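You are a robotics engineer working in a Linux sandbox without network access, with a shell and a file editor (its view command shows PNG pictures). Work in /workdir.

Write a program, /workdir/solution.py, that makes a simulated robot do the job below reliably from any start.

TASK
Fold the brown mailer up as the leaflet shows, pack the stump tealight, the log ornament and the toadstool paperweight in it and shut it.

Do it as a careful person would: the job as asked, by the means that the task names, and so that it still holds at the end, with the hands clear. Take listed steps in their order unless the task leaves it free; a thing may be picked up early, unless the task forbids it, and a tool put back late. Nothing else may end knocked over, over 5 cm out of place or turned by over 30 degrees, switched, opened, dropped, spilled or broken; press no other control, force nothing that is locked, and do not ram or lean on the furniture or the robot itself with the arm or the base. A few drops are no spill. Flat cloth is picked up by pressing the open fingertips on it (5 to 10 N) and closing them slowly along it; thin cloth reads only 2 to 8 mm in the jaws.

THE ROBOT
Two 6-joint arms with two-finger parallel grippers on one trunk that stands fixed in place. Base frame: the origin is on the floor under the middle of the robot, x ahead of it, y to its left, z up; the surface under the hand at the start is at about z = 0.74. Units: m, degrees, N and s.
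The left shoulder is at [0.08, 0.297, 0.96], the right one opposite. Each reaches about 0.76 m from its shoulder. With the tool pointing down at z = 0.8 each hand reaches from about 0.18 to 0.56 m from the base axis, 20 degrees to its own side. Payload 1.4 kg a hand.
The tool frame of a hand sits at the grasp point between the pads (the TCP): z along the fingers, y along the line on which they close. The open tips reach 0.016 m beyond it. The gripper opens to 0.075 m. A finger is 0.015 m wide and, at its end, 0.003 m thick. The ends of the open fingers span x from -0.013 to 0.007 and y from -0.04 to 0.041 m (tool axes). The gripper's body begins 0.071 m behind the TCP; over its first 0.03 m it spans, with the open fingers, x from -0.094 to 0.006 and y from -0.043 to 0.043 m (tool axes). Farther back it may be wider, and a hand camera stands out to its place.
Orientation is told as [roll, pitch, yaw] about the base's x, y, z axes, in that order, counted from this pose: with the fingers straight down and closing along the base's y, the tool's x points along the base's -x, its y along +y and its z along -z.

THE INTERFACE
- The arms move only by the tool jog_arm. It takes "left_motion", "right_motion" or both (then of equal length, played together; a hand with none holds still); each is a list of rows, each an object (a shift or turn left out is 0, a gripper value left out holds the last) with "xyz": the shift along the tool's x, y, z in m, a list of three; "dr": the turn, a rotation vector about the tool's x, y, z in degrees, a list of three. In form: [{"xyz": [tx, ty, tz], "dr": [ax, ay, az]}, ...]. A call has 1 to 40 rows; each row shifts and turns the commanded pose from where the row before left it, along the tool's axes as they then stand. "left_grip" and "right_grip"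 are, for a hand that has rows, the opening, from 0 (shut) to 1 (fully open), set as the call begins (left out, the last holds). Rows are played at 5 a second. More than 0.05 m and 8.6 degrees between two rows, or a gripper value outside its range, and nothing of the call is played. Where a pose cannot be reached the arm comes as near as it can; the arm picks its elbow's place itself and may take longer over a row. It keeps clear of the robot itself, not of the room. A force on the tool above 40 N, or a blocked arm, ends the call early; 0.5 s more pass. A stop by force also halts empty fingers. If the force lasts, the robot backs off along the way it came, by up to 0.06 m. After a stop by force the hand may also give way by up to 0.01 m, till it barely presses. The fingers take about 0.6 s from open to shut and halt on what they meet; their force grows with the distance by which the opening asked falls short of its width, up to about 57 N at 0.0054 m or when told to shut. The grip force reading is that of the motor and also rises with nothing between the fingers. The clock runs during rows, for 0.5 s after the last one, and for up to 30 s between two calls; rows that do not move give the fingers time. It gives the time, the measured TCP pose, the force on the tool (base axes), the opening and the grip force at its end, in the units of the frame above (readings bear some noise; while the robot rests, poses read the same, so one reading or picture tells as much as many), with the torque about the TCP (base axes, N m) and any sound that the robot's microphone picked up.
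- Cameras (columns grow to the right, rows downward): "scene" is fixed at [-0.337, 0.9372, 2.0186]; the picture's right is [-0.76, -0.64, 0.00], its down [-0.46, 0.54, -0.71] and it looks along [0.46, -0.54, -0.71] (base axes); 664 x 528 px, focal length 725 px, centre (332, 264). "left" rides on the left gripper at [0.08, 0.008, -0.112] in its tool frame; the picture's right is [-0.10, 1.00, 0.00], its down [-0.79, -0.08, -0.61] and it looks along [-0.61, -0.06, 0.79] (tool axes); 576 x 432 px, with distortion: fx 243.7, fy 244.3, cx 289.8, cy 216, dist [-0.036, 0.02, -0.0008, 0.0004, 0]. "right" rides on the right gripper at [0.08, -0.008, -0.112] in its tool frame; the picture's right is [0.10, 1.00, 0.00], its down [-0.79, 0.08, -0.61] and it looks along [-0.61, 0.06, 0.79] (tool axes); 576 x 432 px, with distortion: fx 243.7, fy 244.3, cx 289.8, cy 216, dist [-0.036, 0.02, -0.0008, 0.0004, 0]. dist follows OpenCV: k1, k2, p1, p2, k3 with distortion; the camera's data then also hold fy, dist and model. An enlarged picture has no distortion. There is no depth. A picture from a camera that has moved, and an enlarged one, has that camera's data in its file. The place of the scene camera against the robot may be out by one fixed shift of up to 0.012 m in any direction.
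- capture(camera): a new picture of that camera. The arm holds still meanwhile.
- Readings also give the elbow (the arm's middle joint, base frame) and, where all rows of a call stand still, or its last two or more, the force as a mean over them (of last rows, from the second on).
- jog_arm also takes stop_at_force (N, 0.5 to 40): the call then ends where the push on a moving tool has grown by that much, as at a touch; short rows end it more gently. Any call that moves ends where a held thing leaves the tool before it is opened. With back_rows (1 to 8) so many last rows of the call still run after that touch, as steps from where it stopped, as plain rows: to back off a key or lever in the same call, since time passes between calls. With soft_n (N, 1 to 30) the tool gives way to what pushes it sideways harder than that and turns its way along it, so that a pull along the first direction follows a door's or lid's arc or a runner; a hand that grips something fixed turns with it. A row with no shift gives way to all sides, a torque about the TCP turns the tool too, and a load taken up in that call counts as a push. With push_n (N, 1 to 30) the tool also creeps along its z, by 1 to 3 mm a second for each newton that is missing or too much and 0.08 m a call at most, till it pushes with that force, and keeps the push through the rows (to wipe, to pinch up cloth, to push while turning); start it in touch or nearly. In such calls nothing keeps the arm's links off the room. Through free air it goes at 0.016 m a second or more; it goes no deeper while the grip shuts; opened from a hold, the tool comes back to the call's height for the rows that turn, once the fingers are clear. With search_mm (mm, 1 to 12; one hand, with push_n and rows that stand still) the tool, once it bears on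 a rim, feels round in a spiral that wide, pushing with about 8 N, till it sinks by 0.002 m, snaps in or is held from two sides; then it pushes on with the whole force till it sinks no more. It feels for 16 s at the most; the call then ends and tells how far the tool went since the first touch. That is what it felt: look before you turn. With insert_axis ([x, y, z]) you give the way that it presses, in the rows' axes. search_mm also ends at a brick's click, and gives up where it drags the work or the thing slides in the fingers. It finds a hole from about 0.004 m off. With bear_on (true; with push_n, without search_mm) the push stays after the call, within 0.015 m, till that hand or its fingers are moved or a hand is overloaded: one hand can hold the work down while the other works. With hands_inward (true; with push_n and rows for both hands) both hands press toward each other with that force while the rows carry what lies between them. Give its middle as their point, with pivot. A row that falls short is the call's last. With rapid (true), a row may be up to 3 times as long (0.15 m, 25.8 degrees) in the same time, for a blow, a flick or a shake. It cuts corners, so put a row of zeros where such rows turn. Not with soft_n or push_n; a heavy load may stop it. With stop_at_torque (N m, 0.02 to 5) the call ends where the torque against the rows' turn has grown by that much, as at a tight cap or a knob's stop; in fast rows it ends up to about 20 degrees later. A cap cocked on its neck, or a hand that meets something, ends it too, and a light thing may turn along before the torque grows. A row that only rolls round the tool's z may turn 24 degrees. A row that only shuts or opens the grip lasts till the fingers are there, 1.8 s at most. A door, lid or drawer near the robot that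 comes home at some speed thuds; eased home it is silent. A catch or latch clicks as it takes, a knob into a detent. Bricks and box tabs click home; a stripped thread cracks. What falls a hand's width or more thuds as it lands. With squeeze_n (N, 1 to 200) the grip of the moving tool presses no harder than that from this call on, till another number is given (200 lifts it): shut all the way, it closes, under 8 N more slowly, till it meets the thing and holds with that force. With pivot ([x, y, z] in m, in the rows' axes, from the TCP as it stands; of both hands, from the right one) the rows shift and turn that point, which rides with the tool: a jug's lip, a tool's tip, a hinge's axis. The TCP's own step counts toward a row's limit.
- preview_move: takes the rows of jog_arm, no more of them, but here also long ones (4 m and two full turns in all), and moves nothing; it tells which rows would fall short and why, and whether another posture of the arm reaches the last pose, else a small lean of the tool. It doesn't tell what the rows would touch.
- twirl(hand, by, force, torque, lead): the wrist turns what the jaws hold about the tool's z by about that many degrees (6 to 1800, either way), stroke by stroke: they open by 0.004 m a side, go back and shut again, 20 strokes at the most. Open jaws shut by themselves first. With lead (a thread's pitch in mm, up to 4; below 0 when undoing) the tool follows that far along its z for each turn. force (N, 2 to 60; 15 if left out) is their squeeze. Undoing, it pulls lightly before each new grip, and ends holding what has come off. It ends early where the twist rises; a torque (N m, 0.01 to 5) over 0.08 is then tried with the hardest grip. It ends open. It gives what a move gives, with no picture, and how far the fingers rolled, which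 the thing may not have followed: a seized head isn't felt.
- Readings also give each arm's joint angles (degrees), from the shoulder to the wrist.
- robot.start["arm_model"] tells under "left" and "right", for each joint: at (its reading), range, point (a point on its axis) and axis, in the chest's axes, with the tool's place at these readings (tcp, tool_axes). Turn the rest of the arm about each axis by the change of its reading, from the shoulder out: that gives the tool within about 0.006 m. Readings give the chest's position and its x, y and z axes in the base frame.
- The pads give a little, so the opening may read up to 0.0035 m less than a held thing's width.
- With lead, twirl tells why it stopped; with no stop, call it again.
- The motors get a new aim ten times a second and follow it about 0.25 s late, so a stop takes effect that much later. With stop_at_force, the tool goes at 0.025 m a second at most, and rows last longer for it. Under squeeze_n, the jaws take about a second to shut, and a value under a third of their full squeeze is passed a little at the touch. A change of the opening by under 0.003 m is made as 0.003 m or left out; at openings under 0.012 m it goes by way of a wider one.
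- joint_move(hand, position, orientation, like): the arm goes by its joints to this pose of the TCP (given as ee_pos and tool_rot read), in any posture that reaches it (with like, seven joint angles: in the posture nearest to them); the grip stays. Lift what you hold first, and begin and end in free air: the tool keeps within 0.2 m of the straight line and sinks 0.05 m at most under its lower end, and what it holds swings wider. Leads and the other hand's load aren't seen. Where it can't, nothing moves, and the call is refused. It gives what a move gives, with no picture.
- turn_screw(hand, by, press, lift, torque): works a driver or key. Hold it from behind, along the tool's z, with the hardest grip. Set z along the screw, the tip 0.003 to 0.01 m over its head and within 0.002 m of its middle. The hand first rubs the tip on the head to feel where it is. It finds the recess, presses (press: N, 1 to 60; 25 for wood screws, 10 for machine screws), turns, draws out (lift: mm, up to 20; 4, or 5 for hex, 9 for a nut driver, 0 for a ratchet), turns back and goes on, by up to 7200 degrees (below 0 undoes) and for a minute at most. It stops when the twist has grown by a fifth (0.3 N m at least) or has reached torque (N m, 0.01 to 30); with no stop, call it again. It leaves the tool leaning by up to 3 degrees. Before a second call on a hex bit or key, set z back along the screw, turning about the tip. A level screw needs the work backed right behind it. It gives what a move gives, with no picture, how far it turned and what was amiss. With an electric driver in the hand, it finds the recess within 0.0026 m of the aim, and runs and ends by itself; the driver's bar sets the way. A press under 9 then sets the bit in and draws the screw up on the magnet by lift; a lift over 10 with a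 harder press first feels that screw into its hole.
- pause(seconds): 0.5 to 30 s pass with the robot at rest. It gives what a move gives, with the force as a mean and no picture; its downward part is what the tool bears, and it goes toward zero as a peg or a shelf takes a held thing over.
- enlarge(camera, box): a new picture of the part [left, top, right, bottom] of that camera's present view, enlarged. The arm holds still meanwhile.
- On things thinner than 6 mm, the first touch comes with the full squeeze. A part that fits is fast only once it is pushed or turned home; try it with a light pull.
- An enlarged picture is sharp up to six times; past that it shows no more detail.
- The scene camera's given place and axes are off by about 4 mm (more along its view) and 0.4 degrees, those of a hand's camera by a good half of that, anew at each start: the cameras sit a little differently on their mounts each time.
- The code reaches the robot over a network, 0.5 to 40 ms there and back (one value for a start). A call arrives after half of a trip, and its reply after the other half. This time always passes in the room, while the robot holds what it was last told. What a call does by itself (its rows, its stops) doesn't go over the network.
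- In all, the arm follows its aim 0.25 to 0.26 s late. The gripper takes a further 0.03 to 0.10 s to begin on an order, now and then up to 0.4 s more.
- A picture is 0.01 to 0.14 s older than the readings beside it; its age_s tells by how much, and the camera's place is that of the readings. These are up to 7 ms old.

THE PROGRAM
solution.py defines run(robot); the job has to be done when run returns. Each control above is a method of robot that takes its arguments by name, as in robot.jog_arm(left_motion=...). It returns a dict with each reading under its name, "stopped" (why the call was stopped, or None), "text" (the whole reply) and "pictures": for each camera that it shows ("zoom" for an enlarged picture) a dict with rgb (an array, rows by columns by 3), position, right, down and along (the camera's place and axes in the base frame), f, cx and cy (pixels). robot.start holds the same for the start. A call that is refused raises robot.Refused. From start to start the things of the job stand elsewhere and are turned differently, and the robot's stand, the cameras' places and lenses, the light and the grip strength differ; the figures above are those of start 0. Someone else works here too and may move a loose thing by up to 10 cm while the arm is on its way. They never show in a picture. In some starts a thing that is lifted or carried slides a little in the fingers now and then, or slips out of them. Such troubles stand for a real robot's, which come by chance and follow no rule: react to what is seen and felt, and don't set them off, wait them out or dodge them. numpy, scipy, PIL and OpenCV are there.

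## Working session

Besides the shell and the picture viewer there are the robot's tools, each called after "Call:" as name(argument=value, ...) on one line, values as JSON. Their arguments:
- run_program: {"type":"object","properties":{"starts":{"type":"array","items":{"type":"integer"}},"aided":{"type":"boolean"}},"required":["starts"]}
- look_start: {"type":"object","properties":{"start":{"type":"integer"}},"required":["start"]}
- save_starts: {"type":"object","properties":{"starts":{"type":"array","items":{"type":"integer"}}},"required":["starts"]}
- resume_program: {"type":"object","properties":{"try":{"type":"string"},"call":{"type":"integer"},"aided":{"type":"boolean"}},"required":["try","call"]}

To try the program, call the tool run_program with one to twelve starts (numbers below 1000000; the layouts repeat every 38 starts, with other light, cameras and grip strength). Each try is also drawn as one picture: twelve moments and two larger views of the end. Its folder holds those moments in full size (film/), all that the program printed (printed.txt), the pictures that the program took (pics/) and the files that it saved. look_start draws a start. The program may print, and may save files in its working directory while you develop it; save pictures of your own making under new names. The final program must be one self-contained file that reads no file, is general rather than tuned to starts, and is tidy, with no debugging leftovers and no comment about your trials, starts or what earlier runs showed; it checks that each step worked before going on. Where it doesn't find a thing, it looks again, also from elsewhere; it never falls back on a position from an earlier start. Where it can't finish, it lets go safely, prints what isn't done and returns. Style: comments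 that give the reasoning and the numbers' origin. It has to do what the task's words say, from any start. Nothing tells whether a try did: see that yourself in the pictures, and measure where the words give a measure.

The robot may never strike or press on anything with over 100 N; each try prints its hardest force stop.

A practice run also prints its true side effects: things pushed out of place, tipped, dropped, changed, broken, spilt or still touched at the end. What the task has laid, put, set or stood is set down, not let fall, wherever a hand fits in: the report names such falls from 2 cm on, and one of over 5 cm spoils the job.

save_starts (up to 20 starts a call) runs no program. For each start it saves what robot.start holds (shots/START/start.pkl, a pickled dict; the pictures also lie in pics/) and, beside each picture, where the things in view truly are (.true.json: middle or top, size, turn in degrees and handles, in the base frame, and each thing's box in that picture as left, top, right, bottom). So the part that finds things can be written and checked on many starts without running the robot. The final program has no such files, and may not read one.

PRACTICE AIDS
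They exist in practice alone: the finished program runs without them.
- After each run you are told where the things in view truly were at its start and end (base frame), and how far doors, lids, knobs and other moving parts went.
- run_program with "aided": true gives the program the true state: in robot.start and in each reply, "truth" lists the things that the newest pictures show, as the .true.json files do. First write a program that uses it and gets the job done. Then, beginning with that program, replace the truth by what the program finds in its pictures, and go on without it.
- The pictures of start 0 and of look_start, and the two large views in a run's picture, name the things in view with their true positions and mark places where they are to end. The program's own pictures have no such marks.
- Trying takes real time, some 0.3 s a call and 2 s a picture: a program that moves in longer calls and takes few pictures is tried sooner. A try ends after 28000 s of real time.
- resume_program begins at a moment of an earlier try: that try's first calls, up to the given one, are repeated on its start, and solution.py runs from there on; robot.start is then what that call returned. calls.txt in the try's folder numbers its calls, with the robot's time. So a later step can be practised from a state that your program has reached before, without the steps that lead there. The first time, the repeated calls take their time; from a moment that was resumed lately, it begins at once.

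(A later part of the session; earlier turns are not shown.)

```bash
cd /workdir && cat src/c_vision.py
```

```text
# -------------------------------------------------------------------- pictures

class View:
    """One picture with its camera's data."""

    def __init__(self, name, picture, reply):
        self.name, self.rgb = name, picture['rgb']
        self.height, self.width = self.rgb.shape[:2]
        self.focal = np.array([picture['f'], picture.get('fy', picture['f'])])
        self.centre = np.array([picture['cx'], picture['cy']])
        self.distortion = picture.get('dist', (0, 0, 0, 0))
        self.position = np.array(picture['position']) * 1000
        U, _, V = np.linalg.svd(np.stack([picture['right'], picture['down'], picture['along']], 1))
        self.axes = U @ V
        # Card is brown. Red less blue is linear in the light, so it places an edge without bias;
        # their ratio ignores shadows, so it tells regions apart.
        colour = self.rgb.astype(np.float32)
        self.warmth = colour[..., 0] - colour[..., 2]
        smooth = cv2.GaussianBlur(colour, (0, 0), 1.5) + 4
        self.hue = np.log(smooth[..., 0] / smooth[..., 2])
        self.hidden = np.zeros((self.height, self.width), np.uint8)
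        if name != 'scene':
            self.tool = p, R = tool_reading(reply, name)
            for piece in fingers(reply[name + '_width'] * 1000):
                self.hide(piece @ R.T + p, self.position, self.axes, 4)

    def pixels(self, local):
        """Pixels of points given in the camera's axes."""
        depth = np.maximum(local[..., 2], 10)
        x, y = local[..., 0] / depth, local[..., 1] / depth
        k1, k2, p1, p2 = self.distortion[:4]
        r2 = np.minimum(x * x + y * y, 4)
        gain = 1 + k1 * r2 + k2 * r2 * r2
        bent = [x * gain + 2 * p1 * x * y + p2 * (r2 + 2 * x * x), y * gain + p1 * (r2 + 2 * y * y) + 2 * p2 * x * y]
        return np.stack(bent, -1) * self.focal + self.centre

    def hide(self, piece, c, R, margin):
        """Mark the pixels that a convex piece covers, widened by a margin in mm."""
        local = (piece - c) @ R
        if local[:, 2].max() > 10:
            hull = cv2.convexHull(self.pixels(local).clip(-9000, 9000).astype(np.int32))
            cv2.fillConvexPoly(self.hidden, hull, 1)
            cv2.polylines(self.hidden, [hull], True, 1, 1 + int(2 * margin * self.focal[0] / max(local[:, 2].max(), 100)))

    def shows(self, uv):
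        """Which pixels lie in the picture and are not covered by the robot."""
        inside = (uv > 3).all(-1) & (uv[..., 0] < self.width - 4) & (uv[..., 1] < self.height - 4)
        return inside & (self.lookup(self.hidden, uv) == 0)

    def lookup(self, image, uv):
        return image[(uv[..., 1] + .5).astype(int).clip(0, self.height - 1),
                     (uv[..., 0] + .5).astype(int).clip(0, self.width - 1)]


def card_hits(placed, c, points, skip):
    """Along the rays from c through the points (at 1), the nearest hit on a panel other than skip."""
    nearest = np.full(len(points), np.inf)
    for name, (R, t, _) in placed.items():
        eye, rays = (c - t) @ R, (points - c) @ R
        with np.errstate(divide='ignore', invalid='ignore'):
            reach = -eye[2] / rays[:, 2]
        outline = PANELS[name][3]
        spot = eye[:2] + np.nan_to_num(reach, posinf=0, neginf=0)[:, None] * rays[:, :2]
        hit = (reach > 0) & (skip != name) & (spot > outline.min(0)).all(1) & (spot < outline.max(0)).all(1)
        hit[hit] = within(outline, spot[hit])
        nearest[hit] = np.minimum(nearest[hit], reach[hit])
    return nearest


class Outline:
    """The mailer's edges as a view should show them, given the terms x."""

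    def __init__(self, belief, view, x):
        c, axes, camera_twists = belief.camera(view, x)
        placed = belief.panels(x)
        points, normals, tangents, names = [], [], [], []
        for name, (R, t, _) in placed.items():
            p, n = EDGES[name]
            facing = UP * np.sign((c - t) @ R[:, 2])        # take the rim of the face that is seen
            points.append((p + facing * CARD / 2) @ R.T + t)
            normals.append(n @ R.T)
            tangents.append(np.cross(n, UP) @ R.T)
            names += [name] * len(p)
        points, normals, tangents = map(np.concatenate, (points, normals, tangents))
        names = np.array(names)
        local = (points - c) @ axes
        uv = view.pixels(local)
        seen = view.shows(uv) & (local[:, 2] > 20)
        behind = np.full(len(points), np.inf)
        behind[seen] = card_hits(placed, c, points[seen] + 1.5 * normals[seen], names[seen])
        gap = (behind - 1) * np.linalg.norm(local, axis=1)
        seen &= gap > -1
        points, normals, tangents, local = points[seen], normals[seen], tangents[seen], local[seen]
        self.uv, self.names = uv[seen], names[seen]
        self.on_card = np.isfinite(behind[seen])
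        self.along = unit(view.pixels(local + tangents @ axes) - self.uv)
        self.out = self.along @ [[0, -1], [1, 0]]
        self.out *= np.sign(((view.pixels(local + normals @ axes) - self.uv) * self.out).sum(1))[:, None]
        # Where the dark cut face is turned to the camera, the picture darkens outward whatever lies behind.
        self.either_way = self.on_card & ((unit(c - points) * normals).sum(1) < .25)
        # Pixels by which each point moves for a unit of each term.
        self.shift = np.zeros((len(points), 2, len(x)))
        for k in (0, 1):
            slope = np.stack([view.pixels(local + .5 * a)[:, k] - view.pixels(local - .5 * a)[:, k] for a in axes], 1)
            wrench = np.c_[np.cross(points, slope), slope]
            for name, (*_, twists) in placed.items():
                mine = self.names == name
                self.shift[mine, k] = wrench[mine] @ (twists - camera_twists).T
        self.slope = np.einsum('ik,ikn->in', self.out, self.shift)

    def spread(self, P):
        """How far the edges may lie from their expected place, in pixels."""
        return np.sqrt(((self.slope @ P) * self.slope).sum(1))

    def search(self, view, reach):
        """Offsets of the edges found across the outline within reach pixels, and their weights."""
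        image = cv2.GaussianBlur(view.warmth, (0, 0), max(.7, reach / 10))
        steps = np.arange(-reach, reach + .1, .5)
        spots = self.uv[:, None] + self.out[:, None] * steps[None, :, None]
        profile = sum(map_coordinates(image, (spots + k * self.along[:, None]).T[::-1], order=1, mode='nearest').T
                      for k in (-1.5, 0, 1.5))
        drop = -gaussian_filter1d(profile, 1.2, axis=1, order=1)
        drop[self.either_way] = abs(drop[self.either_way])
        rows = np.arange(len(drop))
        best = np.argmax(drop * np.exp(-.5 * (steps / reach) ** 2), 1).clip(1, len(steps) - 2)
        before, peak, after = (drop[rows, best + k] for k in (-1, 0, 1))
        offset = steps[best] + .5 * np.clip(.5 * (before - after) / np.minimum(before - 2 * peak + after, -1e-6), -1, 1)
        strong = max(np.percentile(peak, 70), 1e-3) * np.where(self.on_card, .4, .8)
        return offset, np.clip(peak / strong, 0, 1) ** 2


def lock_on(belief, view, x, rng):
    """Find the outline roughly: try guesses drawn from the belief and narrow down on the best."""
    P = belief.P
    for _ in range(8):
        outline = Outline(belief, view, x)
        free = np.flatnonzero(~outline.on_card)[::2]
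        if len(free) < 15:
            break
        band = np.percentile(outline.spread(P), 70)
        if band < 2:
            break
        values, vectors = np.linalg.eigh(P)
        guesses = rng.standard_normal((1200, len(x))) @ (vectors * np.sqrt(values.clip(0))).T
        guesses[0] = 0
        uv = outline.uv[free] + (guesses @ outline.shift[free].reshape(-1, len(x)).T).reshape(len(guesses), -1, 2)
        step = outline.out[free] * np.clip(band / 2, 3, 14)
        contrast = view.lookup(view.hue, uv - step) - view.lookup(view.hue, uv + step)
        score = (np.clip(contrast / .6, -1, 1) * view.shows(uv)).sum(1)
        best = guesses[np.argsort(-score)[:40]]
        # Keep only what moves the outline, so that unseen terms stay at their means.
        J = outline.slope[free]
        gain = np.linalg.solve(np.linalg.inv(belief.P) + J.T @ J / len(free) * 25, J.T @ J / len(free) * 25)
        x = belief.x + gain @ (x + best[:10].mean(0) - belief.x)
        P = .6 * np.cov(best.T) + .12 * P
    return x


def fit_outline(belief, view, x, reaches):
    """Iterated Kalman update on the outline's edges. Returns the terms, their covariance, the
    outline and for each of its points how well the picture bears it out (0 to 1)."""
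    prior = np.linalg.inv(belief.P)
    for reach in reaches:
        outline = Outline(belief, view, x)
        if len(outline.uv) < 20:
            return None
        offset, strength = outline.search(view, reach)
        J, step = outline.slope, np.zeros(len(x))
        tolerance = max(.7, reach / 5)
        for _ in range(6):
            support = strength / (1 + ((offset - J @ step) / (1.5 * tolerance)) ** 2) ** 2
            weight = support / (1.2 * tolerance) ** 2
            information = prior + J.T @ (J * weight[:, None])
            step = np.linalg.solve(information, J.T @ (weight * offset) + prior @ (belief.x - x))
        x = x + step
    return x, np.linalg.inv(information), outline, support


def table_map(belief, view, image, grid, z=TABLE):
    """An image as it falls on a level plane, sampled at the grid's (x, y), and where it is seen."""
    c, R, _ = belief.camera(view, belief.x)
    local = (np.dstack([grid, np.full(grid.shape[:2], z)]) - c) @ R
    uv = view.pixels(local).astype(np.float32)
    return cv2.remap(image, uv[..., 0], uv[..., 1], cv2.INTER_LINEAR), view.shows(uv) & (local[..., 2] > 20)


def find_blank(belief, view):
    """The flat blank's (x, y, yaw) and the share of its outline that the view bears out."""
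    cell, half = 4., 72
    grid = np.stack(np.meshgrid(np.arange(-100, 960, cell), np.arange(-640, 680, cell), indexing='ij'), -1)
    hue, seen = table_map(belief, view, view.hue, grid, TABLE + CARD)
    points, normals = (np.concatenate([edges[k] for edges in EDGES.values()])[:, :2] for k in (0, 1))
    free = ~np.any([within(panel[3], points + 8 * normals) for panel in PANELS.values()], 0)
    points, normals = points[free][::2], normals[free][::2]
    # Contrast across the outline for 24 directions, so that trying a place is a sum of shifted maps.
    contrast = []
    for direction in range(0, 360, 15):
        dx, dy = round(2 * cos(direction)), round(2 * sin(direction))
        inner, outer = (np.roll(hue, (s * dx, s * dy), (0, 1)) for s in (1, -1))
        contrast.append(np.clip((inner - outer) / .6, -1, 1) * seen)
    rows, columns = hue.shape[0] - 2 * half, hue.shape[1] - 2 * half
    best = (-1, None)
    for yaw in range(-180, 180, 3):
        R = rz(yaw)[:2, :2]
        corners = np.round(points @ R.T / cell).astype(int) + half
        turned = normals @ R.T
        directions = np.round(np.degrees(np.arctan2(turned[:, 1], turned[:, 0])) / 15).astype(int) % 24
        score = sum(contrast[d][i:i + rows, j:j + columns] for (i, j), d in zip(corners.clip(0, 2 * half), directions))
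        i, j = np.unravel_index(score.argmax(), score.shape)
        best = max(best, (score[i, j] / len(points), (*grid[i + half, j + half], yaw)))
    return best[1], best[0]
```

```bash
cd /workdir && cat src/d_motion.py dev/x0.py dev/x1.py
```

```text
# ---------------------------------------------------------------------- motion

class Failed(Exception):
    """A step that could not be done."""


class Rig:
    """The robot, commanded in true poses."""

    def __init__(self, robot):
        self.robot, self.reply = robot, robot.start
        self.belief = Belief()
        self.scene0 = robot.start.get('pictures', {}).get('scene')
        self.rng = np.random.default_rng(0)
        self.command = {hand: tool_reading(self.reply, hand) for hand in HANDS}    # the robot keeps this between calls
        self.goal = {hand: self.pose(hand) for hand in HANDS}
        self.trim = {hand: np.zeros(3) for hand in HANDS}

    def pose(self, hand):
        return self.belief.true_pose(hand, *tool_reading(self.reply, hand))

    def force(self, hand):
        return np.array(self.reply.get(hand + '_mean force', self.reply[hand + '_contact_force']))

    def opening(self, hand):
        return self.reply[hand + '_width'] * 1000

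    def move(self, paths, step=40, swing=8, grip=None, rest=0, **options):
        """Take the hands through their lists of poses, in step with each other. step and swing are the
        mm and degrees of a row, which lasts 0.2 s; grip gives openings in mm. False if it was stopped."""
        grip = grip or {}
        hands = [hand for hand in HANDS if hand in paths or hand in grip]
        dense = {hand: [self.goal[hand]] for hand in hands}
        for k in range(max([len(path) for path in paths.values()], default=0)):
            legs = {hand: (dense[hand][-1], paths[hand][k] if k < len(paths.get(hand, ())) else dense[hand][-1])
                    for hand in hands}
            count = max(max(np.linalg.norm(b[0] - a[0]) / step, np.linalg.norm(turn_vector(a[1].T @ b[1])) / swing)
                        for a, b in legs.values())
            count = max(1, int(np.ceil(count - .01)))
            for hand, (a, b) in legs.items():
                dense[hand] += [blend(a, b, (i + 1) / count) for i in range(count)]
        rows = {}
        for hand in hands:
            rows[hand] = self.rows(hand, dense[hand], hand in paths) + [{'xyz': [0, 0, 0]}] * rest
            rows[hand] = rows[hand] or [{'xyz': [0, 0, 0]}]
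        for first in range(0, len(rows[hands[0]]), 40):
            call = {hand + '_motion': rows[hand][first:first + 40] for hand in hands}
            call.update({hand + '_grip': width / 75 for hand, width in grip.items()})
            self.reply = self.robot.jog_arm(**call, **options)
            if self.reply['stopped'] or 'out of reach' in self.reply['text']:
                for hand in hands:
                    self.resync(hand)
                return False
        return True

    def rows(self, hand, poses, moving):
        """Rows through the poses after the first. What the belief has changed since the last call,
        and with it the reading that belongs to the first pose, is spread over them."""
        if not moving:
            return [{'xyz': [0, 0, 0]}] * (len(poses) - 1)
        readings = [self.belief.read_pose(hand, p + self.trim[hand], R) for p, R in poses]
        p, R = self.command[hand]
        shift, twist = p - readings[0][0], turn_vector(R @ readings[0][1].T)
        rows = []
        for k, (q, Q) in enumerate(readings[1:], 1):
            left = max(0, 1 - k / min(len(poses) - 1, 6))
            q, Q = q + left * shift, turn(left * twist) @ Q
            move, spin = R.T @ (q - p), turn_vector(R.T @ Q)
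            # A row may not exceed 50 mm or 8.6 degrees; what is cut off goes into the next.
            move, spin = move * min(1, 49 / (np.linalg.norm(move) + 1e-9)), spin * min(1, 8.55 / (np.linalg.norm(spin) + 1e-9))
            rows.append({'xyz': (move / 1000).tolist(), 'dr': spin.tolist()})
            p, R = p + R @ move, R @ turn(spin)
        self.command[hand], self.goal[hand] = (p, R), poses[-1]
        return rows

    def resync(self, hand):
        """After a stop, or a row that fell short, the robot's commanded pose is where the hand stands."""
        self.command[hand], self.goal[hand] = tool_reading(self.reply, hand), self.pose(hand)
        self.trim[hand] = np.zeros(3)

    def settle(self, hands, tolerance=1.):
        """Joint friction leaves a hand up to 4 mm off; in free air, aim that much farther."""
        for _ in range(3):
            miss = {hand: self.goal[hand][0] - self.pose(hand)[0] for hand in hands}
            off = [hand for hand in hands if np.linalg.norm(miss[hand]) > tolerance]
            if not off:
                return
            self.move({hand: [(self.goal[hand][0], self.goal[hand][1])] for hand in off})
            for hand in off:
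                self.trim[hand] = (self.trim[hand] + self.goal[hand][0] - self.pose(hand)[0]).clip(-6, 6)
            self.move({hand: [self.goal[hand]] for hand in off})

    def look(self, camera, box=None):
        if box is None:
            picture = self.robot.capture(camera=camera)['pictures'][camera]
        else:
            picture = self.robot.enlarge(camera=camera, box=box)['pictures']['zoom']
        return View(camera, picture, self.reply)

    def scene_box(self, centre, radius):
        """The part of the scene picture that holds a ball around centre."""
        view = View('scene', self.scene0, self.reply)
        c, R, _ = self.belief.camera(view, self.belief.x)
        local = (centre - c) @ R
        half = np.minimum(view.focal[0] * radius / local[2] * np.array([view.width / view.height, 1]), view.centre)
        middle = np.clip(view.pixels(local), half, 2 * view.centre - half)
        return [int(k) for k in (*(middle - half), *(middle + half))]

    def observe(self, view, jitter=1., need=.45):
        """Update the belief from a view, if that bears out enough of the outline. Returns that share."""
        belief = self.belief
        belief.reset(belief.at['jitter'], 0, jitter * np.array([.3, .3, .3, .07, .07, .07]) * (.2 if view.name == 'scene' else 1))
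        x = lock_on(belief, view, belief.x.copy(), self.rng)
        fit = fit_outline(belief, view, x, (10, 7, 5, 4, 3, 3))
        if fit is None:
            return 0
        x, P, outline, support = fit
        share = np.mean(support > .2)
        self.last_fit = outline, support, belief.x.copy(), x
        if share >= need:
            belief.x, belief.P = x, P
        return share

    def place(self, point, R=None):
        """A point, or a pose, of the mailer's frame in the base frame."""
        M, origin = self.belief.frame()
        point = M @ np.asarray(point, float) + origin
        return point if R is None else (point, M @ R)


# ---- development helpers
import builtins, pickle, time
np.set_printoptions(precision=1, suppress=True, linewidth=200)
_log = open('log.txt', 'w')
def log(*a): builtins.print(*a, file=_log, flush=True)
TN = {'front wall': 'front', 'back wall': 'back', 'lid': 'lid', 'tuck flap': 'tuck'}
for _a, _e in (('right', '+'), ('left', '-')):
    TN.update({_a + ' front ear': 'front ear' + _e, _a + ' back ear': 'back ear' + _e, _a + ' outer wall': 'outer' + _e, _a + ' wall top': 'top' + _e, _a + ' inner wall': 'inner' + _e, _a + ' wing': 'wing' + _e, _a + ' lid wing': 'wing' + _e})
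def true_angles(r):
    return {TN.get(t['name'][13:], t['name']): t['now'] for t in r.get('truth', []) if 'now' in t}
def true_mailer(r):
    for t in r.get('truth', []):
        if t['name'] == 'brown mailer': return np.array([t['centre'][0] * 1000, t['centre'][1] * 1000, t['yaw'], t['tilt'], t['centre'][2]*1000])
CAL = ((-40, 160, 130, 45, 0, 0), (30, 160, 70, 95, 0, -20), (-20, 140, 60, 80, 25, 15), (-50, 140, 70, 30, 25, -25), (-40, 90, 70, -15, 10, 25), (10, 130, 60, 5, -5, -5))
STATE = None
TIP = np.array([0, 0, 16.])
class Spy:
    def __init__(s, robot): s.robot = robot; s.n = 0; s.start = robot.start; s.Refused = robot.Refused
    def __getattr__(s, name):
        def call(**kw):
            r = getattr(s.robot, name)(**kw); s.n += 1
            odd = [l for l in r['text'].split('\n') if l and not l.startswith(('time', 'left_', 'right_', 'chest', 'stops so far', 'left joints allow', 'right joints allow'))]
            if odd and name not in ('capture', 'enlarge'): log('   #%d' % s.n, name, len(kw.get('left_motion', kw.get('right_motion', ()))), ' | '.join(odd)[:400])
            return r
        return call
class Lab(Rig):
    n = 0
    def __init__(s, robot):
        super().__init__(Spy(robot))
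        if STATE: s.restore()
    def mark(s, name):
        log('MARK', name, s.robot.n)
        pickle.dump({'n': s.robot.n, **{k: v for k, v in s.__dict__.items() if k not in ('robot', 'reply', 'last_fit', 'belief')}, 'call': s.robot.n, 'belief': s.belief.__dict__, 'scene0': {**s.scene0, 'rgb': s.scene0['rgb'] * 0}}, open('mark_%s.pkl' % name, 'wb'))
    def restore(s):
        import zlib, base64
        d = pickle.loads(zlib.decompress(base64.b64decode(STATE))); s.belief.__dict__.update(d.pop('belief')); s.robot.n = d.pop('call'); s.__dict__.update(d)
    def T(s, u, v, z, yaw, lean=0, roll=0, tip=TIP):
        R = attitude(yaw, lean, roll)
        return s.place(np.array([u, v, z]) - R @ tip, R)
    def local(s, pose, tip=TIP):
        M, o = s.belief.frame(); return M.T @ (pose[0] + pose[1] @ tip - o)
    def mv(s, tag, left=None, right=None, tips={}, **kw):
        paths = {h: w for h, w in (('left', left), ('right', right)) if w is not None}
        for h, w in paths.items():
            m = min(joint_margin(h, *p) for p in w)
            if m < 3: log('MARGIN', h, m)
        ok = s.move(paths, **{'rest': 2, **kw}); s.say(tag, paths, tips)
        with open('rec.pkl', 'ab') as f: pickle.dump((tag, dict(s.command), {k: v for k, v in s.reply.items() if k != 'truth'}), f)
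        return ok
    def say(s, tag, hands=(), tips={}):
        r = s.reply; o = ['%.0fs' % r['time'], tag]; M, _ = s.belief.frame()
        for h in hands:
            t = tips.get(h, TIP); o += [h[0], s.local(s.goal[h], t).round(), s.local(s.pose(h), t), 'F', (M.T @ s.force(h)).round()]
        o += [{k: round(v) for k, v in true_angles(r).items() if abs(v) > 1.5}, true_mailer(r)]
        log(*o)
    def shot(s, u=0, v=0, z=20, radius=130):
        return s.look('scene', s.scene_box(s.place((u, v, z)), radius))
    def keep(s, view, tag=''):
        s.n += 1
        pickle.dump(dict(view={k: v for k, v in view.__dict__.items() if k not in ('warmth', 'hue')}, x=s.belief.x, P=s.belief.P, reply={k: v for k, v in s.reply.items() if k != 'pictures'}, tag=tag), open('view%03d.pkl' % s.n, 'wb'))
    def calibrate(s):
        b = s.belief
        s.move({h: [(np.array([300, 400 * SIDE[h], 950.]), attitude(-20 * SIDE[h]))] for h in HANDS}, grip={'left': 0, 'right': 0})
        view = s.look('scene'); p, sc = find_blank(b, view)
        b.reset(b.at['mailer'], p, [12, 12, 2]); log('blank', np.array(p), sc, s.observe(view), s.observe(s.shot(0, 70, 0, 230)), true_mailer(s.reply))
        c = s.place((0, 50, 0)); c[:2] = c[:2].clip([390, -40], [420, 50])
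        for dx, dy, z, yaw, lean, roll in CAL:
            s.move({h: [(c + [dx, dy * SIDE[h], z], attitude(-yaw * SIDE[h], lean, -roll * SIDE[h]))] for h in HANDS})
            o = []
            for h in HANDS:
                a = s.pose(h); sh = s.observe(s.look(h)); o += [h[0], '%.2f' % sh, s.pose(h)[0] - a[0], 'miss', np.array(s.reply[h + '_ee_pos']) * 1000 - s.command[h][0]]
            log('cal', *o)
        log('mailer', b.x[b.at['mailer']], true_mailer(s.reply))
def run(robot):
    s = Lab(robot); s.calibrate(); T = s.T; s.mark('cal')
    y = true_mailer(robot.start)[1]
    if y > 10: return ident(s)
    def relook():
        s.belief.loosen(s.belief.at['mailer'], [3, 3, 1]); s.observe(s.look('right')); s.look('scene')
    if y < 10:      # side wall
        A = np.array([0, -12.5, 18]); tips = {'right': A}; L = 124.2; c = 65.7
        def at(x, z, roll=20, A=A): return T(93.3 + x, 0, z, 90, 0, roll, A)
        s.mv('up', [T(-40, 0, 80, 20, 20)], [T(228, 0, 80, 90, 0, 20, A)], grip={'right': 25})
        s.move({'left': [T(-40, 0, 16, 20, 20)]}); s.mv('down', [T(-40, 0, -16, 20, 20)], step=6)
        top = 15; name = 'inner+'
    else:
        A = np.array([0, 12.5, 18]); tips = {'right': A}; L = 59; c = 0
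        def at(x, z, roll=20, A=A): return T(25, -54 - x, z, 180, 25, -roll, A)
        s.mv('up', [T(-25, 35, 80, 10, 30, 0)], [T(120, -122, 80, 150, 20, -20, A)], grip={'right': 25})
        s.mv('down', [T(25, 35, 80, 10, 30), T(25, 35, 15, 10, 30), T(25, 35, 0, 10, 30), T(20, 22, -25, 10, 30)])
        top = 25; name = 'front'
    def arc(th, r, roll=20, dz=0): return at(r * cos(th), 1 + dz + r * sin(th), roll)
    roll, pre = 20, 22
    s.move({'right': [arc(0, L + 20, roll, 30), arc(0, L + 6, roll, 12)]}); relook()
    s.mv('touch', None, [arc(0, L + 6, roll, -1)], tips, step=7)
    s.mv('in', None, [arc(0, L - pre * k / 3, roll, z) for k, z in ((1, 0), (2, 1), (3, 2), (3, 3))], tips, step=7, rest=0)
    s.mv('lift', None, [arc(0, L - pre, roll, z) for z in (4, 5, 7)] + [arc(t, L - pre, roll, 3) for t in np.linspace(top / 3, top, 4)], tips, step=8)
    if y < 10:
        s.mv('on', None, [at(92, 42), at(82, 50), at(70, 55), at(62, 54)], tips, step=7, rest=0)
    else:
        for t in (35, 45, 55): s.mv('on', None, [arc(t, L - 18)], tips, step=7, rest=0)
    s.mark('lifted')
    s.mv('off', None, [at(c + 45, 32), at(c + 70, 25)], tips, step=12)
    def tip(th, r): return at(c + r * cos(th) + 4 * sin(th), 3 + r * sin(th) - 2 * cos(th), 20, TIP)
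    for th in (60, 75, 90, 105, 120, 135, 150, 165, 90):
        now = true_angles(s.reply).get(name, 0)
        if now < 8: break
        a = max(5, now - 30)
        s.mv('push%d' % th, None, [tip(a, 70), tip(a, 46)] + [tip(t, 46) for t in np.arange(th, a, -15)[::-1]], step=20, grip={'right': 0})
        if th in (90, 135): s.shot(*s.local(s.goal['right'])[:2], radius=90)
        s.mv('back', None, [tip(t, 46) for t in np.arange(th, max(5, th - 100), -15)] + [tip(max(5, th - 100), 75)], step=20)
    s.shot(*s.local(s.goal['right'])[:2], radius=90)
    s.reply = robot.pause(seconds=10); s.say('wait')

def ident(s):
    T = s.T
    for u, v, yaw, lean, roll in ((135, 0, 0, 20, 0), (160, -30, 60, 0, 15), (130, 30, 90, 25, -20)):
        def both(du, dv, z): return [T(-u - du, v + dv, z, yaw, lean, -roll)], [T(u + du, v + dv, z, 180 - yaw, lean, roll)]
        s.move(dict(zip(HANDS, both(0, 0, 40)))); s.mv('free', *both(0, 0, 15))
        for d in ((0, 0, -8), (0, 0, -20), (15, 0, -20), (-15, 0, -20), (0, 15, -20), (0, -15, -20), (0, -15, -30), (0, 0, -8), (0, 0, 40)):
            s.mv('p', *both(*d), step=6 if d[2] < 0 else 20)
```

View /workdir/start0/pics/000_scene.png

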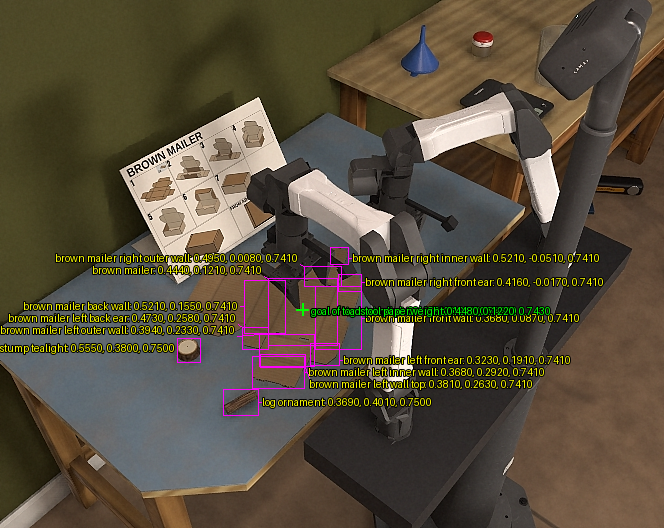

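```bash
cd /workdir && ls runs v shots/22 shots/22/pics; cat shots/22/pics/*scene*.true.json | head -c 5000; cat dev/x2.py; cat mont.py; cat col.py
```

```text
runs:
003_start2
004_start20
005_start20
006_start20
007_start20
008_start20
009_start20
009_start22
010_start20
010_start22
010_start8
011_start22
011_start25
012_start25
013_start25
014_start22
014_start25
015_start22
015_start5
016_start22
016_start26
017_start22
017_start26
018_start22
018_start26

shots/22:
pics
start.pkl

shots/22/pics:
000_left.json
000_left.png
000_left.true.json
000_right.json
000_right.png
000_right.true.json
000_scene.json
000_scene.png
000_scene.true.json

v:
a.png
b.png
scenes0.png
scenes1.png
scenes2.png
scenes3.png
scenes4.png
scenes5.png
scenes6.png
{"time_s": 0.0, "things": [{"name": "brown mailer", "centre": [0.407, 0.004, 0.741], "size": [0.186, 0.108, 0.003], "yaw": -101.0, "tilt": 0, "foot_top_z": [0.74, 0.743], "box": [276, 283, 355, 351]}, {"name": "stump tealight", "centre": [0.324, 0.222, 0.75], "size": [0.051, 0.051, 0.02], "yaw": 47.0, "tilt": 0, "foot_top_z": [0.74, 0.76], "box": [221, 252, 247, 274]}, {"name": "brown mailer inside", "top": [0.411, 0.003, 0.743], "size": [0.142, 0.081], "yaw": -101.0}, {"name": "log ornament", "centre": [0.447, 0.277, 0.75], "size": [0.07, 0.021, 0.02], "yaw": -112.0, "tilt": 0, "foot_top_z": [0.74, 0.76], "box": [276, 225, 287, 250]}, {"name": "toadstool paperweight", "centre": [0.598, -0.297, 0.75], "size": [0.046, 0.045, 0.02], "yaw": -25.0, "tilt": 0, "foot_top_z": [0.74, 0.76], "box": [482, 375, 512, 399]}, {"name": "brown mailer left front ear", "centre": [0.348, 0.131, 0.741], "handles": [[0.355, 0.148, 0.741]], "moves": "turns", "axis": [0.98, -0.19, 0.0], "pivot": [0.341, 0.108, 0.741], "now": -0.0, "shut_open": [90.0, 0.0], "box":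 [246, 277, 275, 295]}, {"name": "brown mailer right front ear", "centre": [0.304, -0.092, 0.741], "handles": [[0.305, -0.111, 0.741]], "moves": "turns", "axis": [-0.98, 0.19, 0.0], "pivot": [0.307, -0.068, 0.741], "now": -0.0, "shut_open": [90.0, 0.0], "box": [260, 349, 296, 372]}, {"name": "brown mailer front wall", "centre": [0.325, 0.02, 0.741], "moves": "turns", "axis": [0.19, 0.98, 0.0], "pivot": [0.354, 0.014, 0.741], "now": 0.0, "shut_open": [90.0, 0.0], "box": [246, 291, 293, 355]}, {"name": "brown mailer left outer wall", "centre": [0.43, 0.125, 0.741], "moves": "turns", "axis": [0.98, -0.19, 0.0], "pivot": [0.425, 0.096, 0.741], "now": -0.0, "shut_open": [90.0, 0.0], "box": [271, 267, 331, 290]}, {"name": "brown mailer left wall top", "centre": [0.437, 0.157, 0.741], "moves": "turns", "axis": [0.98, -0.19, 0.0], "pivot": [0.436, 0.153, 0.741], "now": 0.0, "shut_open": [90.0, 0.0], "box": [272, 266, 323, 273]}, {"name": "brown mailer left inner wall", "centre": [0.443, 0.189, 0.741], "handles": [[0.447, 0.209, 0.741]], "moves": "turns", "axis": [0.98, -0.19, 0.0], "pivot": [0.437, 0.16, 0.741], "now": 0.0, "shut_open": [90.0, 0.0], "box": [270, 251, 323, 272]}, {"name": "brown mailer right outer wall", "centre": [0.383, -0.117, 0.741], "moves": "turns", "axis": [-0.98, 0.19, 0.0], "pivot": [0.389, -0.088, 0.741], "now": -0.0, "shut_open": [90.0, 0.0], "box": [293, 342, 365, 374]}, {"name": "brown mailer right wall top", "centre": [0.377, -0.149, 0.741], "moves": "turns", "axis": [-0.98, 0.19, 0.0], "pivot": [0.378, -0.146, 0.741], "now": 0.0, "shut_open": [90.0, 0.0], "box": [302, 364, 363, 375]}, {"name": "brown mailer right inner wall", "centre": [0.371, -0.181, 0.741], "handles": [[0.367, -0.202, 0.741]], "moves": "turns", "axis": [-0.98, 0.19, 0.0], "pivot":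 [0.376, -0.152, 0.741], "now": 0.0, "shut_open": [90.0, 0.0], "box": [302, 366, 370, 400]}, {"name": "brown mailer left back ear", "centre": [0.509, 0.1, 0.741], "handles": [[0.509, 0.118, 0.741]], "moves": "turns", "axis": [0.98, -0.19, 0.0], "pivot": [0.507, 0.076, 0.741], "now": 0.0, "shut_open": [90.0, 0.0], "box": [328, 268, 360, 284]}, {"name": "brown mailer right back ear", "centre": [0.466, -0.123, 0.741], "handles": [[0.458, -0.141, 0.741]], "moves": "turns", "axis": [-0.98, 0.19, 0.0], "pivot": [0.472, -0.1, 0.741], "now": 0.0, "shut_open": [90.0, 0.0], "box": [356, 336, 389, 359]}]}def run(robot):
    s = Rig(robot); rng = np.random.default_rng(int(robot.start['left_ee_pos'][0]*1e4)); out = []
    s.belief.x[:] = 0
    s.move({h: [(np.array([330, 230 * SIDE[h], 900.]), attitude(-30 * SIDE[h]))] for h in HANDS}, grip={'left': 0, 'right': 0})
    for k in range(330):
        if k == 220: s.move({}, grip={'left': 75, 'right': 75}, rest=3)
        while True:
            c = np.array([rng.uniform(330, 460), rng.uniform(-40, 40), 0]); a = rng.uniform(-50, 50); d = rz(a) @ [0, 1., 0]
            R = {h: attitude(-SIDE[h] * rng.uniform(-30, 130), rng.uniform(-5, 45), rng.uniform(-40, 40)) for h in HANDS}
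            p = {h: c + d * SIDE[h] * 140 + [0, 0, rng.uniform(760, 830)] for h in HANDS}
            if all(joint_margin(h, p[h] - d * SIDE[h] * t, R[h]) > 4 for h in HANDS for t in (0, 70, 140)): break
        rows = {}
        for h in HANDS:
            p0, R0 = s.command[h]
            rows[h + '_motion'] = [{'xyz': (R0.T @ (p[h] - p0) / 1000).tolist(), 'dr': turn_vector(R0.T @ R[h]).tolist()}] + [{'xyz': (R[h].T @ (-d * SIDE[h] * .0036)).tolist()}] * 39
        try: t = robot.preview_move(**rows)['text']
        except Exception as e: t = 'REF ' + str(e)
        out.append(dict(p=p, R=R, d=d, text=t, w=s.opening('left')))
        if k < 3: log(t[:900])
    pickle.dump(out, open('probe.pkl', 'wb'))
import sys,cv2,numpy as np,glob
# usage: mont.py run cols gain scale pics...
def mont(files,cols,gain=1,scale=1,out='v/a.png'):
    t=[]
    for f in files:
        im=cv2.imread(f); im=(255*np.clip(im/255.*gain,0,1)**0.8).astype(np.uint8)
        im=cv2.resize(im,(int(664*scale),int(528*scale)),interpolation=cv2.INTER_AREA)
        cv2.putText(im,f.split('/')[-1][:-4],(4,16),0,.5,(0,255,255),1); t.append(im)
    while len(t)%cols: t.append(t[0]*0)
    cv2.imwrite(out,np.vstack([np.hstack(t[k:k+cols]) for k in range(0,len(t),cols)]))
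if __name__=='__main__':
    run=sorted(glob.glob('runs/*'))[-1] if sys.argv[1]=='last' else glob.glob('runs/'+sys.argv[1]+'*')[0]
    fs=[]
    for p in sys.argv[5:]: fs+=sorted(f for f in glob.glob(run+'/'+(p if '/' in p else 'pics/'+p)+'*.png') if '/000_' not in f or p.startswith('000'))
    mont(fs,int(sys.argv[2]),float(sys.argv[3]),float(sys.argv[4]))
import pickle,re,itertools
for f in('a_geom',): exec(open(f'/workdir/src/{f}.py').read())
np.set_printoptions(precision=1,suppress=True,linewidth=200)
from scipy.optimize import nnls
def cdist(A,B):
    "distance between convex hulls (0 if they meet), Gilbert/Wolfe with nnls"
    v=A.mean(0)-B.mean(0); S=[]
    for _ in range(25):
        w=A[np.argmin(A@v)]-B[np.argmax(B@v)]
        if S and v@v-v@w<1e-3*np.linalg.norm(v)+1e-6: break
        S.append(w); M=np.array(S); l=nnls(np.r_[M.T,np.full((1,len(S)),1e4)],np.r_[0,0,0,1e4])[0]; v=l@M/l.sum(); S=[s for s,k in zip(S,l) if k>0]
        if v@v<1e-4: return 0.
    return np.linalg.norm(v)
def cyl(cx,cy,r,z0,z1): return np.array([[cx+r*np.cos(a),cy+r*np.sin(a),z] for a in np.arange(12)*np.pi/6 for z in(z0,z1)])
def hand_pieces(hand,w):
    F=fingers(w); y=8*SIDE[hand]
    c=np.array([80,y,-112.]); al=np.array([-.61,-.06*y/8,.79]); r=np.array([-.1*y/8,1,0]); d=np.cross(al,r)
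    return {'plate':(F[0],0),'tip+':(F[1],0),'root+':(F[2],0),'tip-':(F[3],0),'root-':(F[4],0),'motor':(cyl(-44,0,30,-135,-90),0),'nub':(block(-96,-73,-15,15,-115,-90),0),
      'cam':(np.array([c+al*a+r*b+d*e for a in(0,-24) for b in(-12,12) for e in(-12,12)]),0),'stick':(np.array([c-al*12,[-15,0,-135.]]),5)}
def arm_pieces(hand,p,R,w):
    P={k:(v@R.T+p,r) for k,(v,r) in hand_pieces(hand,w).items()}
    q,pt,ax=joints(hand,p,R)
    P['j6']=(np.array([p+R@[-44,0,-140],p+R@[-44,0,-170]]),30)
    P['j5']=(np.array([pt[4]-ax[4]*5,pt[4]-ax[4]*45]),30)
    P['j4']=(np.array([pt[3]-ax[3]*10,pt[3]+ax[3]*10]),30)
    P['l4']=(np.array([pt[3],pt[4]-ax[4]*40]),28)
    P['fore']=(np.array([pt[3],pt[2]+60*np.cross(unit(pt[3]-pt[2]),ax[2])]),25)
    P['upper']=(pt[1:3],32)
    return P
def nearest(A,B,skip=()):
    best=(1e9,None,None); L=[]
    for a,(pa,ra) in A.items():
        ca=pa.mean(0); sa=np.linalg.norm(pa-ca,axis=1).max()+ra
        for b,(pb,rb) in B.items():
            if a in skip or b in skip or (a,b) in skip: continue
            cb=pb.mean(0); L.append((np.linalg.norm(ca-cb)-sa-np.linalg.norm(pb-cb,axis=1).max()-rb,a,b))
    for lo,a,b in sorted(L):
        if lo>best[0]: break
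        d=cdist(A[a][0],B[b][0])-A[a][1]-B[b][1]
        if d<best[0]: best=(d,a,b)
    return best
if __name__=='__main__':
    D=pickle.load(open('runs/013_start25/probe.pkl','rb')); G={}; free=[]
    for d in D:
        m=re.search(r'row (\d+): ([^;)]*)',d['text']); 
        def at(k): return nearest(*[arm_pieces(h,d['p'][h]-d['d']*SIDE[h]*3.6*k,d['R'][h],d['w']) for h in HANDS])
        if not m: free.append(round(at(39)[0])); continue
        k=int(m[1])
        if k==1 or 'other arm' not in m[2]: G.setdefault(m[2]+str(k==1),[]).append(round(at(0)[0])); continue
        x,a,b=at(k-1.5); G.setdefault('/'.join(sorted([a.strip('+-'),b.strip('+-')]))+(' open' if d['w']>9 else ''),[]).append(round(x))
    for k,v in sorted(G.items()): print(k,sorted(v))
    print('free',sorted(free))
```

```bash
cd /workdir && ls runs/003_start2 runs/003_start2/pics runs/004_start20/pics runs/018_start22 runs/018_start22/pics pics; cat runs/018_start22/log.txt | cut -c1-220
```

```text
pics:

runs/003_start2:
calls.txt
film
film.png
pics
printed.txt
solution.py

runs/003_start2/pics:
000_left.json
000_left.png
000_right.json
000_right.png
000_scene.json
000_scene.png
001_zoom.json
001_zoom.png
002_zoom.json
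002_zoom.png
003_zoom.json
003_zoom.png
004_zoom.json
004_zoom.png
005_zoom.json
005_zoom.png
006_zoom.json
006_zoom.png

runs/004_start20/pics:
000_left.json
000_left.png
000_right.json
000_right.png
000_scene.json
000_scene.png
029_left.json
029_left.png
033_zoom.json
033_zoom.png
035_zoom.json
035_zoom.png
038_zoom.json
038_zoom.png
040_zoom.json
040_zoom.png
043_zoom.json
043_zoom.png
045_zoom.json
045_zoom.png
046_right.json
046_right.png
050_zoom.json
050_zoom.png

runs/018_start22:
calls.txt
film
film.png
log.txt
mark_cal.pkl
mark_lifted.pkl
pics
printed.txt
rec.pkl
solution.py

runs/018_start22/pics:
000_left.json
000_left.png
000_right.json
000_right.png
000_scene.json
000_scene.png
002_scene.json
002_scene.png
003_zoom.json
003_zoom.png
005_left.json
005_left.png
006_right.json
006_right.png
008_left.json
008_left.png
009_right.json
009_right.png
012_left.json
012_left.png
013_right.json
013_right.png
015_left.json
015_left.png
016_right.json
016_right.png
019_left.json
019_left.png
020_right.json
020_right.png
022_left.json
022_left.png
023_right.json
023_right.png
029_right.json
029_right.png
030_scene.json
030_scene.png
044_zoom.json
044_zoom.png
054_zoom.json
054_zoom.png
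064_zoom.json
064_zoom.png
066_zoom.json
066_zoom.png
blank [ 412.    8. -102.] 0.61939305 0.574468085106383 0.6400709219858156 [ 407.    4. -101.    0.  741.]
cal l 0.61 [12.4 -9.3 -4. ] miss [-3.5  1.5  0.7] r 0.75 [9.5 2.6 4.7] miss [-1.  -3.5  1.1]
cal l 0.82 [-0.7  0.9  0.1] miss [-0.2 -1.8  3.2] r 0.81 [-1.4 -1.2 -0.6] miss [-1.3 -0.3  0.3]
cal l 0.73 [-0.6  2.   4.7] miss [ 1.3 -0.5  1.4] r 0.78 [ 0.9  1.1 -2.3] miss [-0.1 -0.   2. ]
cal l 0.64 [ 1.6 -2.2  1.5] miss [1.3 1.1 0.4] r 0.70 [ 0.3 -0.9 -1.2] miss [ 0.3 -0.7  2. ]
cal l 0.76 [-0.5 -0.1  0.2] miss [-0.1  0.2  2.1] r 0.68 [0.  0.1 0.5] miss [0.8 0.4 2. ]
cal l 0.86 [ 0.5 -0.4  0.9] miss [2.3 0.2 2.3] r 0.73 [0.6 0.2 0.3] miss [-0.7 -0.9  1.7]
mailer [ 418.6    5.7 -101.3] [ 407.    4. -101.    0.  741.]
MARK cal 21
19s up l [-40.  -0.  80.] [-41.5  -0.4  77.1] F [ 0.  1. -0.] r [217.   0.  86.] [216.7  -0.8  85. ] F [-1.  2. -0.] {} [ 407.    4. -101.    0.  741.]
22s down l [-40.  -0. -16.] [-40.4   1.    7.4] F [-1. -4. 11.] {} [ 407.    4. -101.    0.  741.]
25s touch r [224.  -0.   0.] [224.7   1.8   2.7] F [ 1. -1.  1.] {} [ 407.    4. -101.    0.  741.]
27s in r [196.  -0.   4.] [215.   -0.9   1.4] F [ 5.  1. -1.] {} [ 407.    4. -101.    0.  741.]
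29s lift r [192.  -0.  30.] [212.9  -0.8  22.5] F [ 4.  1. -1.] {'inner+': 6, 'top+': 6, 'outer+': 4} [ 407.    4. -101.    0.  741.]
32s on r [155.  -0.  54.] [184.2  -1.5  52.8] F [ 7. -1.  7.] {'inner+': 46, 'top+': 16} [ 407.    4. -101.    0.  741.]
MARK lifted 31
34s off r [229.  -0.  25.] [229.4   1.6  26.9] F [-0.  0.  0.] {'inner+': 21, 'top+': 7} [ 407.    4. -101.    0.  741.]
37s push60 r [185.   0.  42.] [190.6  -1.2  37.7] F [ 1.  0. -1.] {'inner+': 36, 'top+': 14, 'outer+': 6} [ 407.    4. -101.    0.  741.]
39s back r [234.   0.   8.] [234.5  -0.4   8.7] F [-0.  1. -0.] {'inner+': 21, 'top+': 7} [ 407.    4. -101.    0.  741.]
41s push75 r [175.   0.  47.] [181.7  -2.7  42.8] F [ 2.  1. -1.] {'inner+': 42, 'top+': 17, 'outer+': 7} [ 407.    4. -101.    0.  741.]
44s back r [234.   0.   8.] [235.   -0.    7.8] F [-1.  0.  0.] {'inner+': 21, 'top+': 7} [ 407.    4. -101.    0.  741.]
46s push90 r [163.   0.  49.] [169.7  -2.4  46.8] F [ 2. -1.  1.] {'inner+': 50, 'top+': 21, 'outer+': 8} [ 407.    4. -101.    0.  741.]
49s back r [234.   0.   8.] [235.6   0.3   9.4] F [-0.  1.  0.] {'inner+': 23, 'top+': 8} [ 407.    4. -101.    0.  741.]
52s push105 r [151.   0.  48.] [162.3  -2.1  46.8] F [ 3. -2.  1.] {'inner+': 55, 'top+': 22, 'outer+': 10} [ 407.    4. -101.    0.  741.]
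55s back r [234.   0.   8.] [234.4   1.3   9.1] F [-0. -0.  0.] {'inner+': 26, 'top+': 8} [ 407.    4. -101.    0.  741.]
58s push120 r [139.   0.  44.] [150.3  -2.2  43.8] F [ 3. -1.  1.] {'inner+': 80, 'top+': 23, 'outer+': 7} [ 407.    4. -101.    0.  741.]
61s back r [231.   0.  27.] [230.7   0.1  23.8] F [-0.  2. -1.] {'inner+': 39, 'top+': 9} [ 407.    4. -101.    0.  741.]
64s push135 r [129.   0.  37.] [138.1  -1.9  36.9] F [ 3. -1.  1.] {'inner+': 107, 'top+': 21, 'outer+': 2} [ 407.    4. -101.    0.  741.]
67s back r [223.   0.  44.] [223.6   0.8  42.4] F [-1.  1. -1.] {'inner+': 55, 'top+': 9} [ 407.    4. -101.    0.  741.]
70s push150 r [121.   0.  28.] [127.8  -0.8  28.8] F [ 3. -1.  1.] {'inner+': 128, 'top+': 19} [ 407.    4. -101.    0.  741.]
73s back r [210.   0.  59.] [210.9   0.7  57.6] F [-1.  1. -1.] {'inner+': 66, 'top+': 9} [ 407.    4. -101.    0.  741.]
76s push165 r [116.   0.  17.] [122.   -2.1  18.6] F [ 2. -2.  1.] {'inner+': 145, 'top+': 18} [ 407.    4. -101.    0.  741.]
79s back r [194.   0.  70.] [195.   -0.   67.6] F [-0.  1. -1.] {'inner+': 76, 'top+': 10} [ 407.    4. -101.    0.  741.]
82s push90 r [163.   0.  49.] [164.5  -1.5  48.6] F [ 1. -2. -0.] {'inner+': 78, 'top+': 10} [ 407.    4. -101.    0.  741.]
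84s back r [234.   0.   8.] [235.2   1.5   8.8] F [-0.  0.  1.] {'inner+': 76, 'top+': 10} [ 408.    4. -101.    0.  741.]
95s wait {'inner+': 76, 'top+': 10} [ 408.    4. -101.    0.  741.]
```

```bash
cd /workdir && python3 mont.py 003 2 1.2 1.1 00[1-4]_zoom
```

```text
(no output)
```

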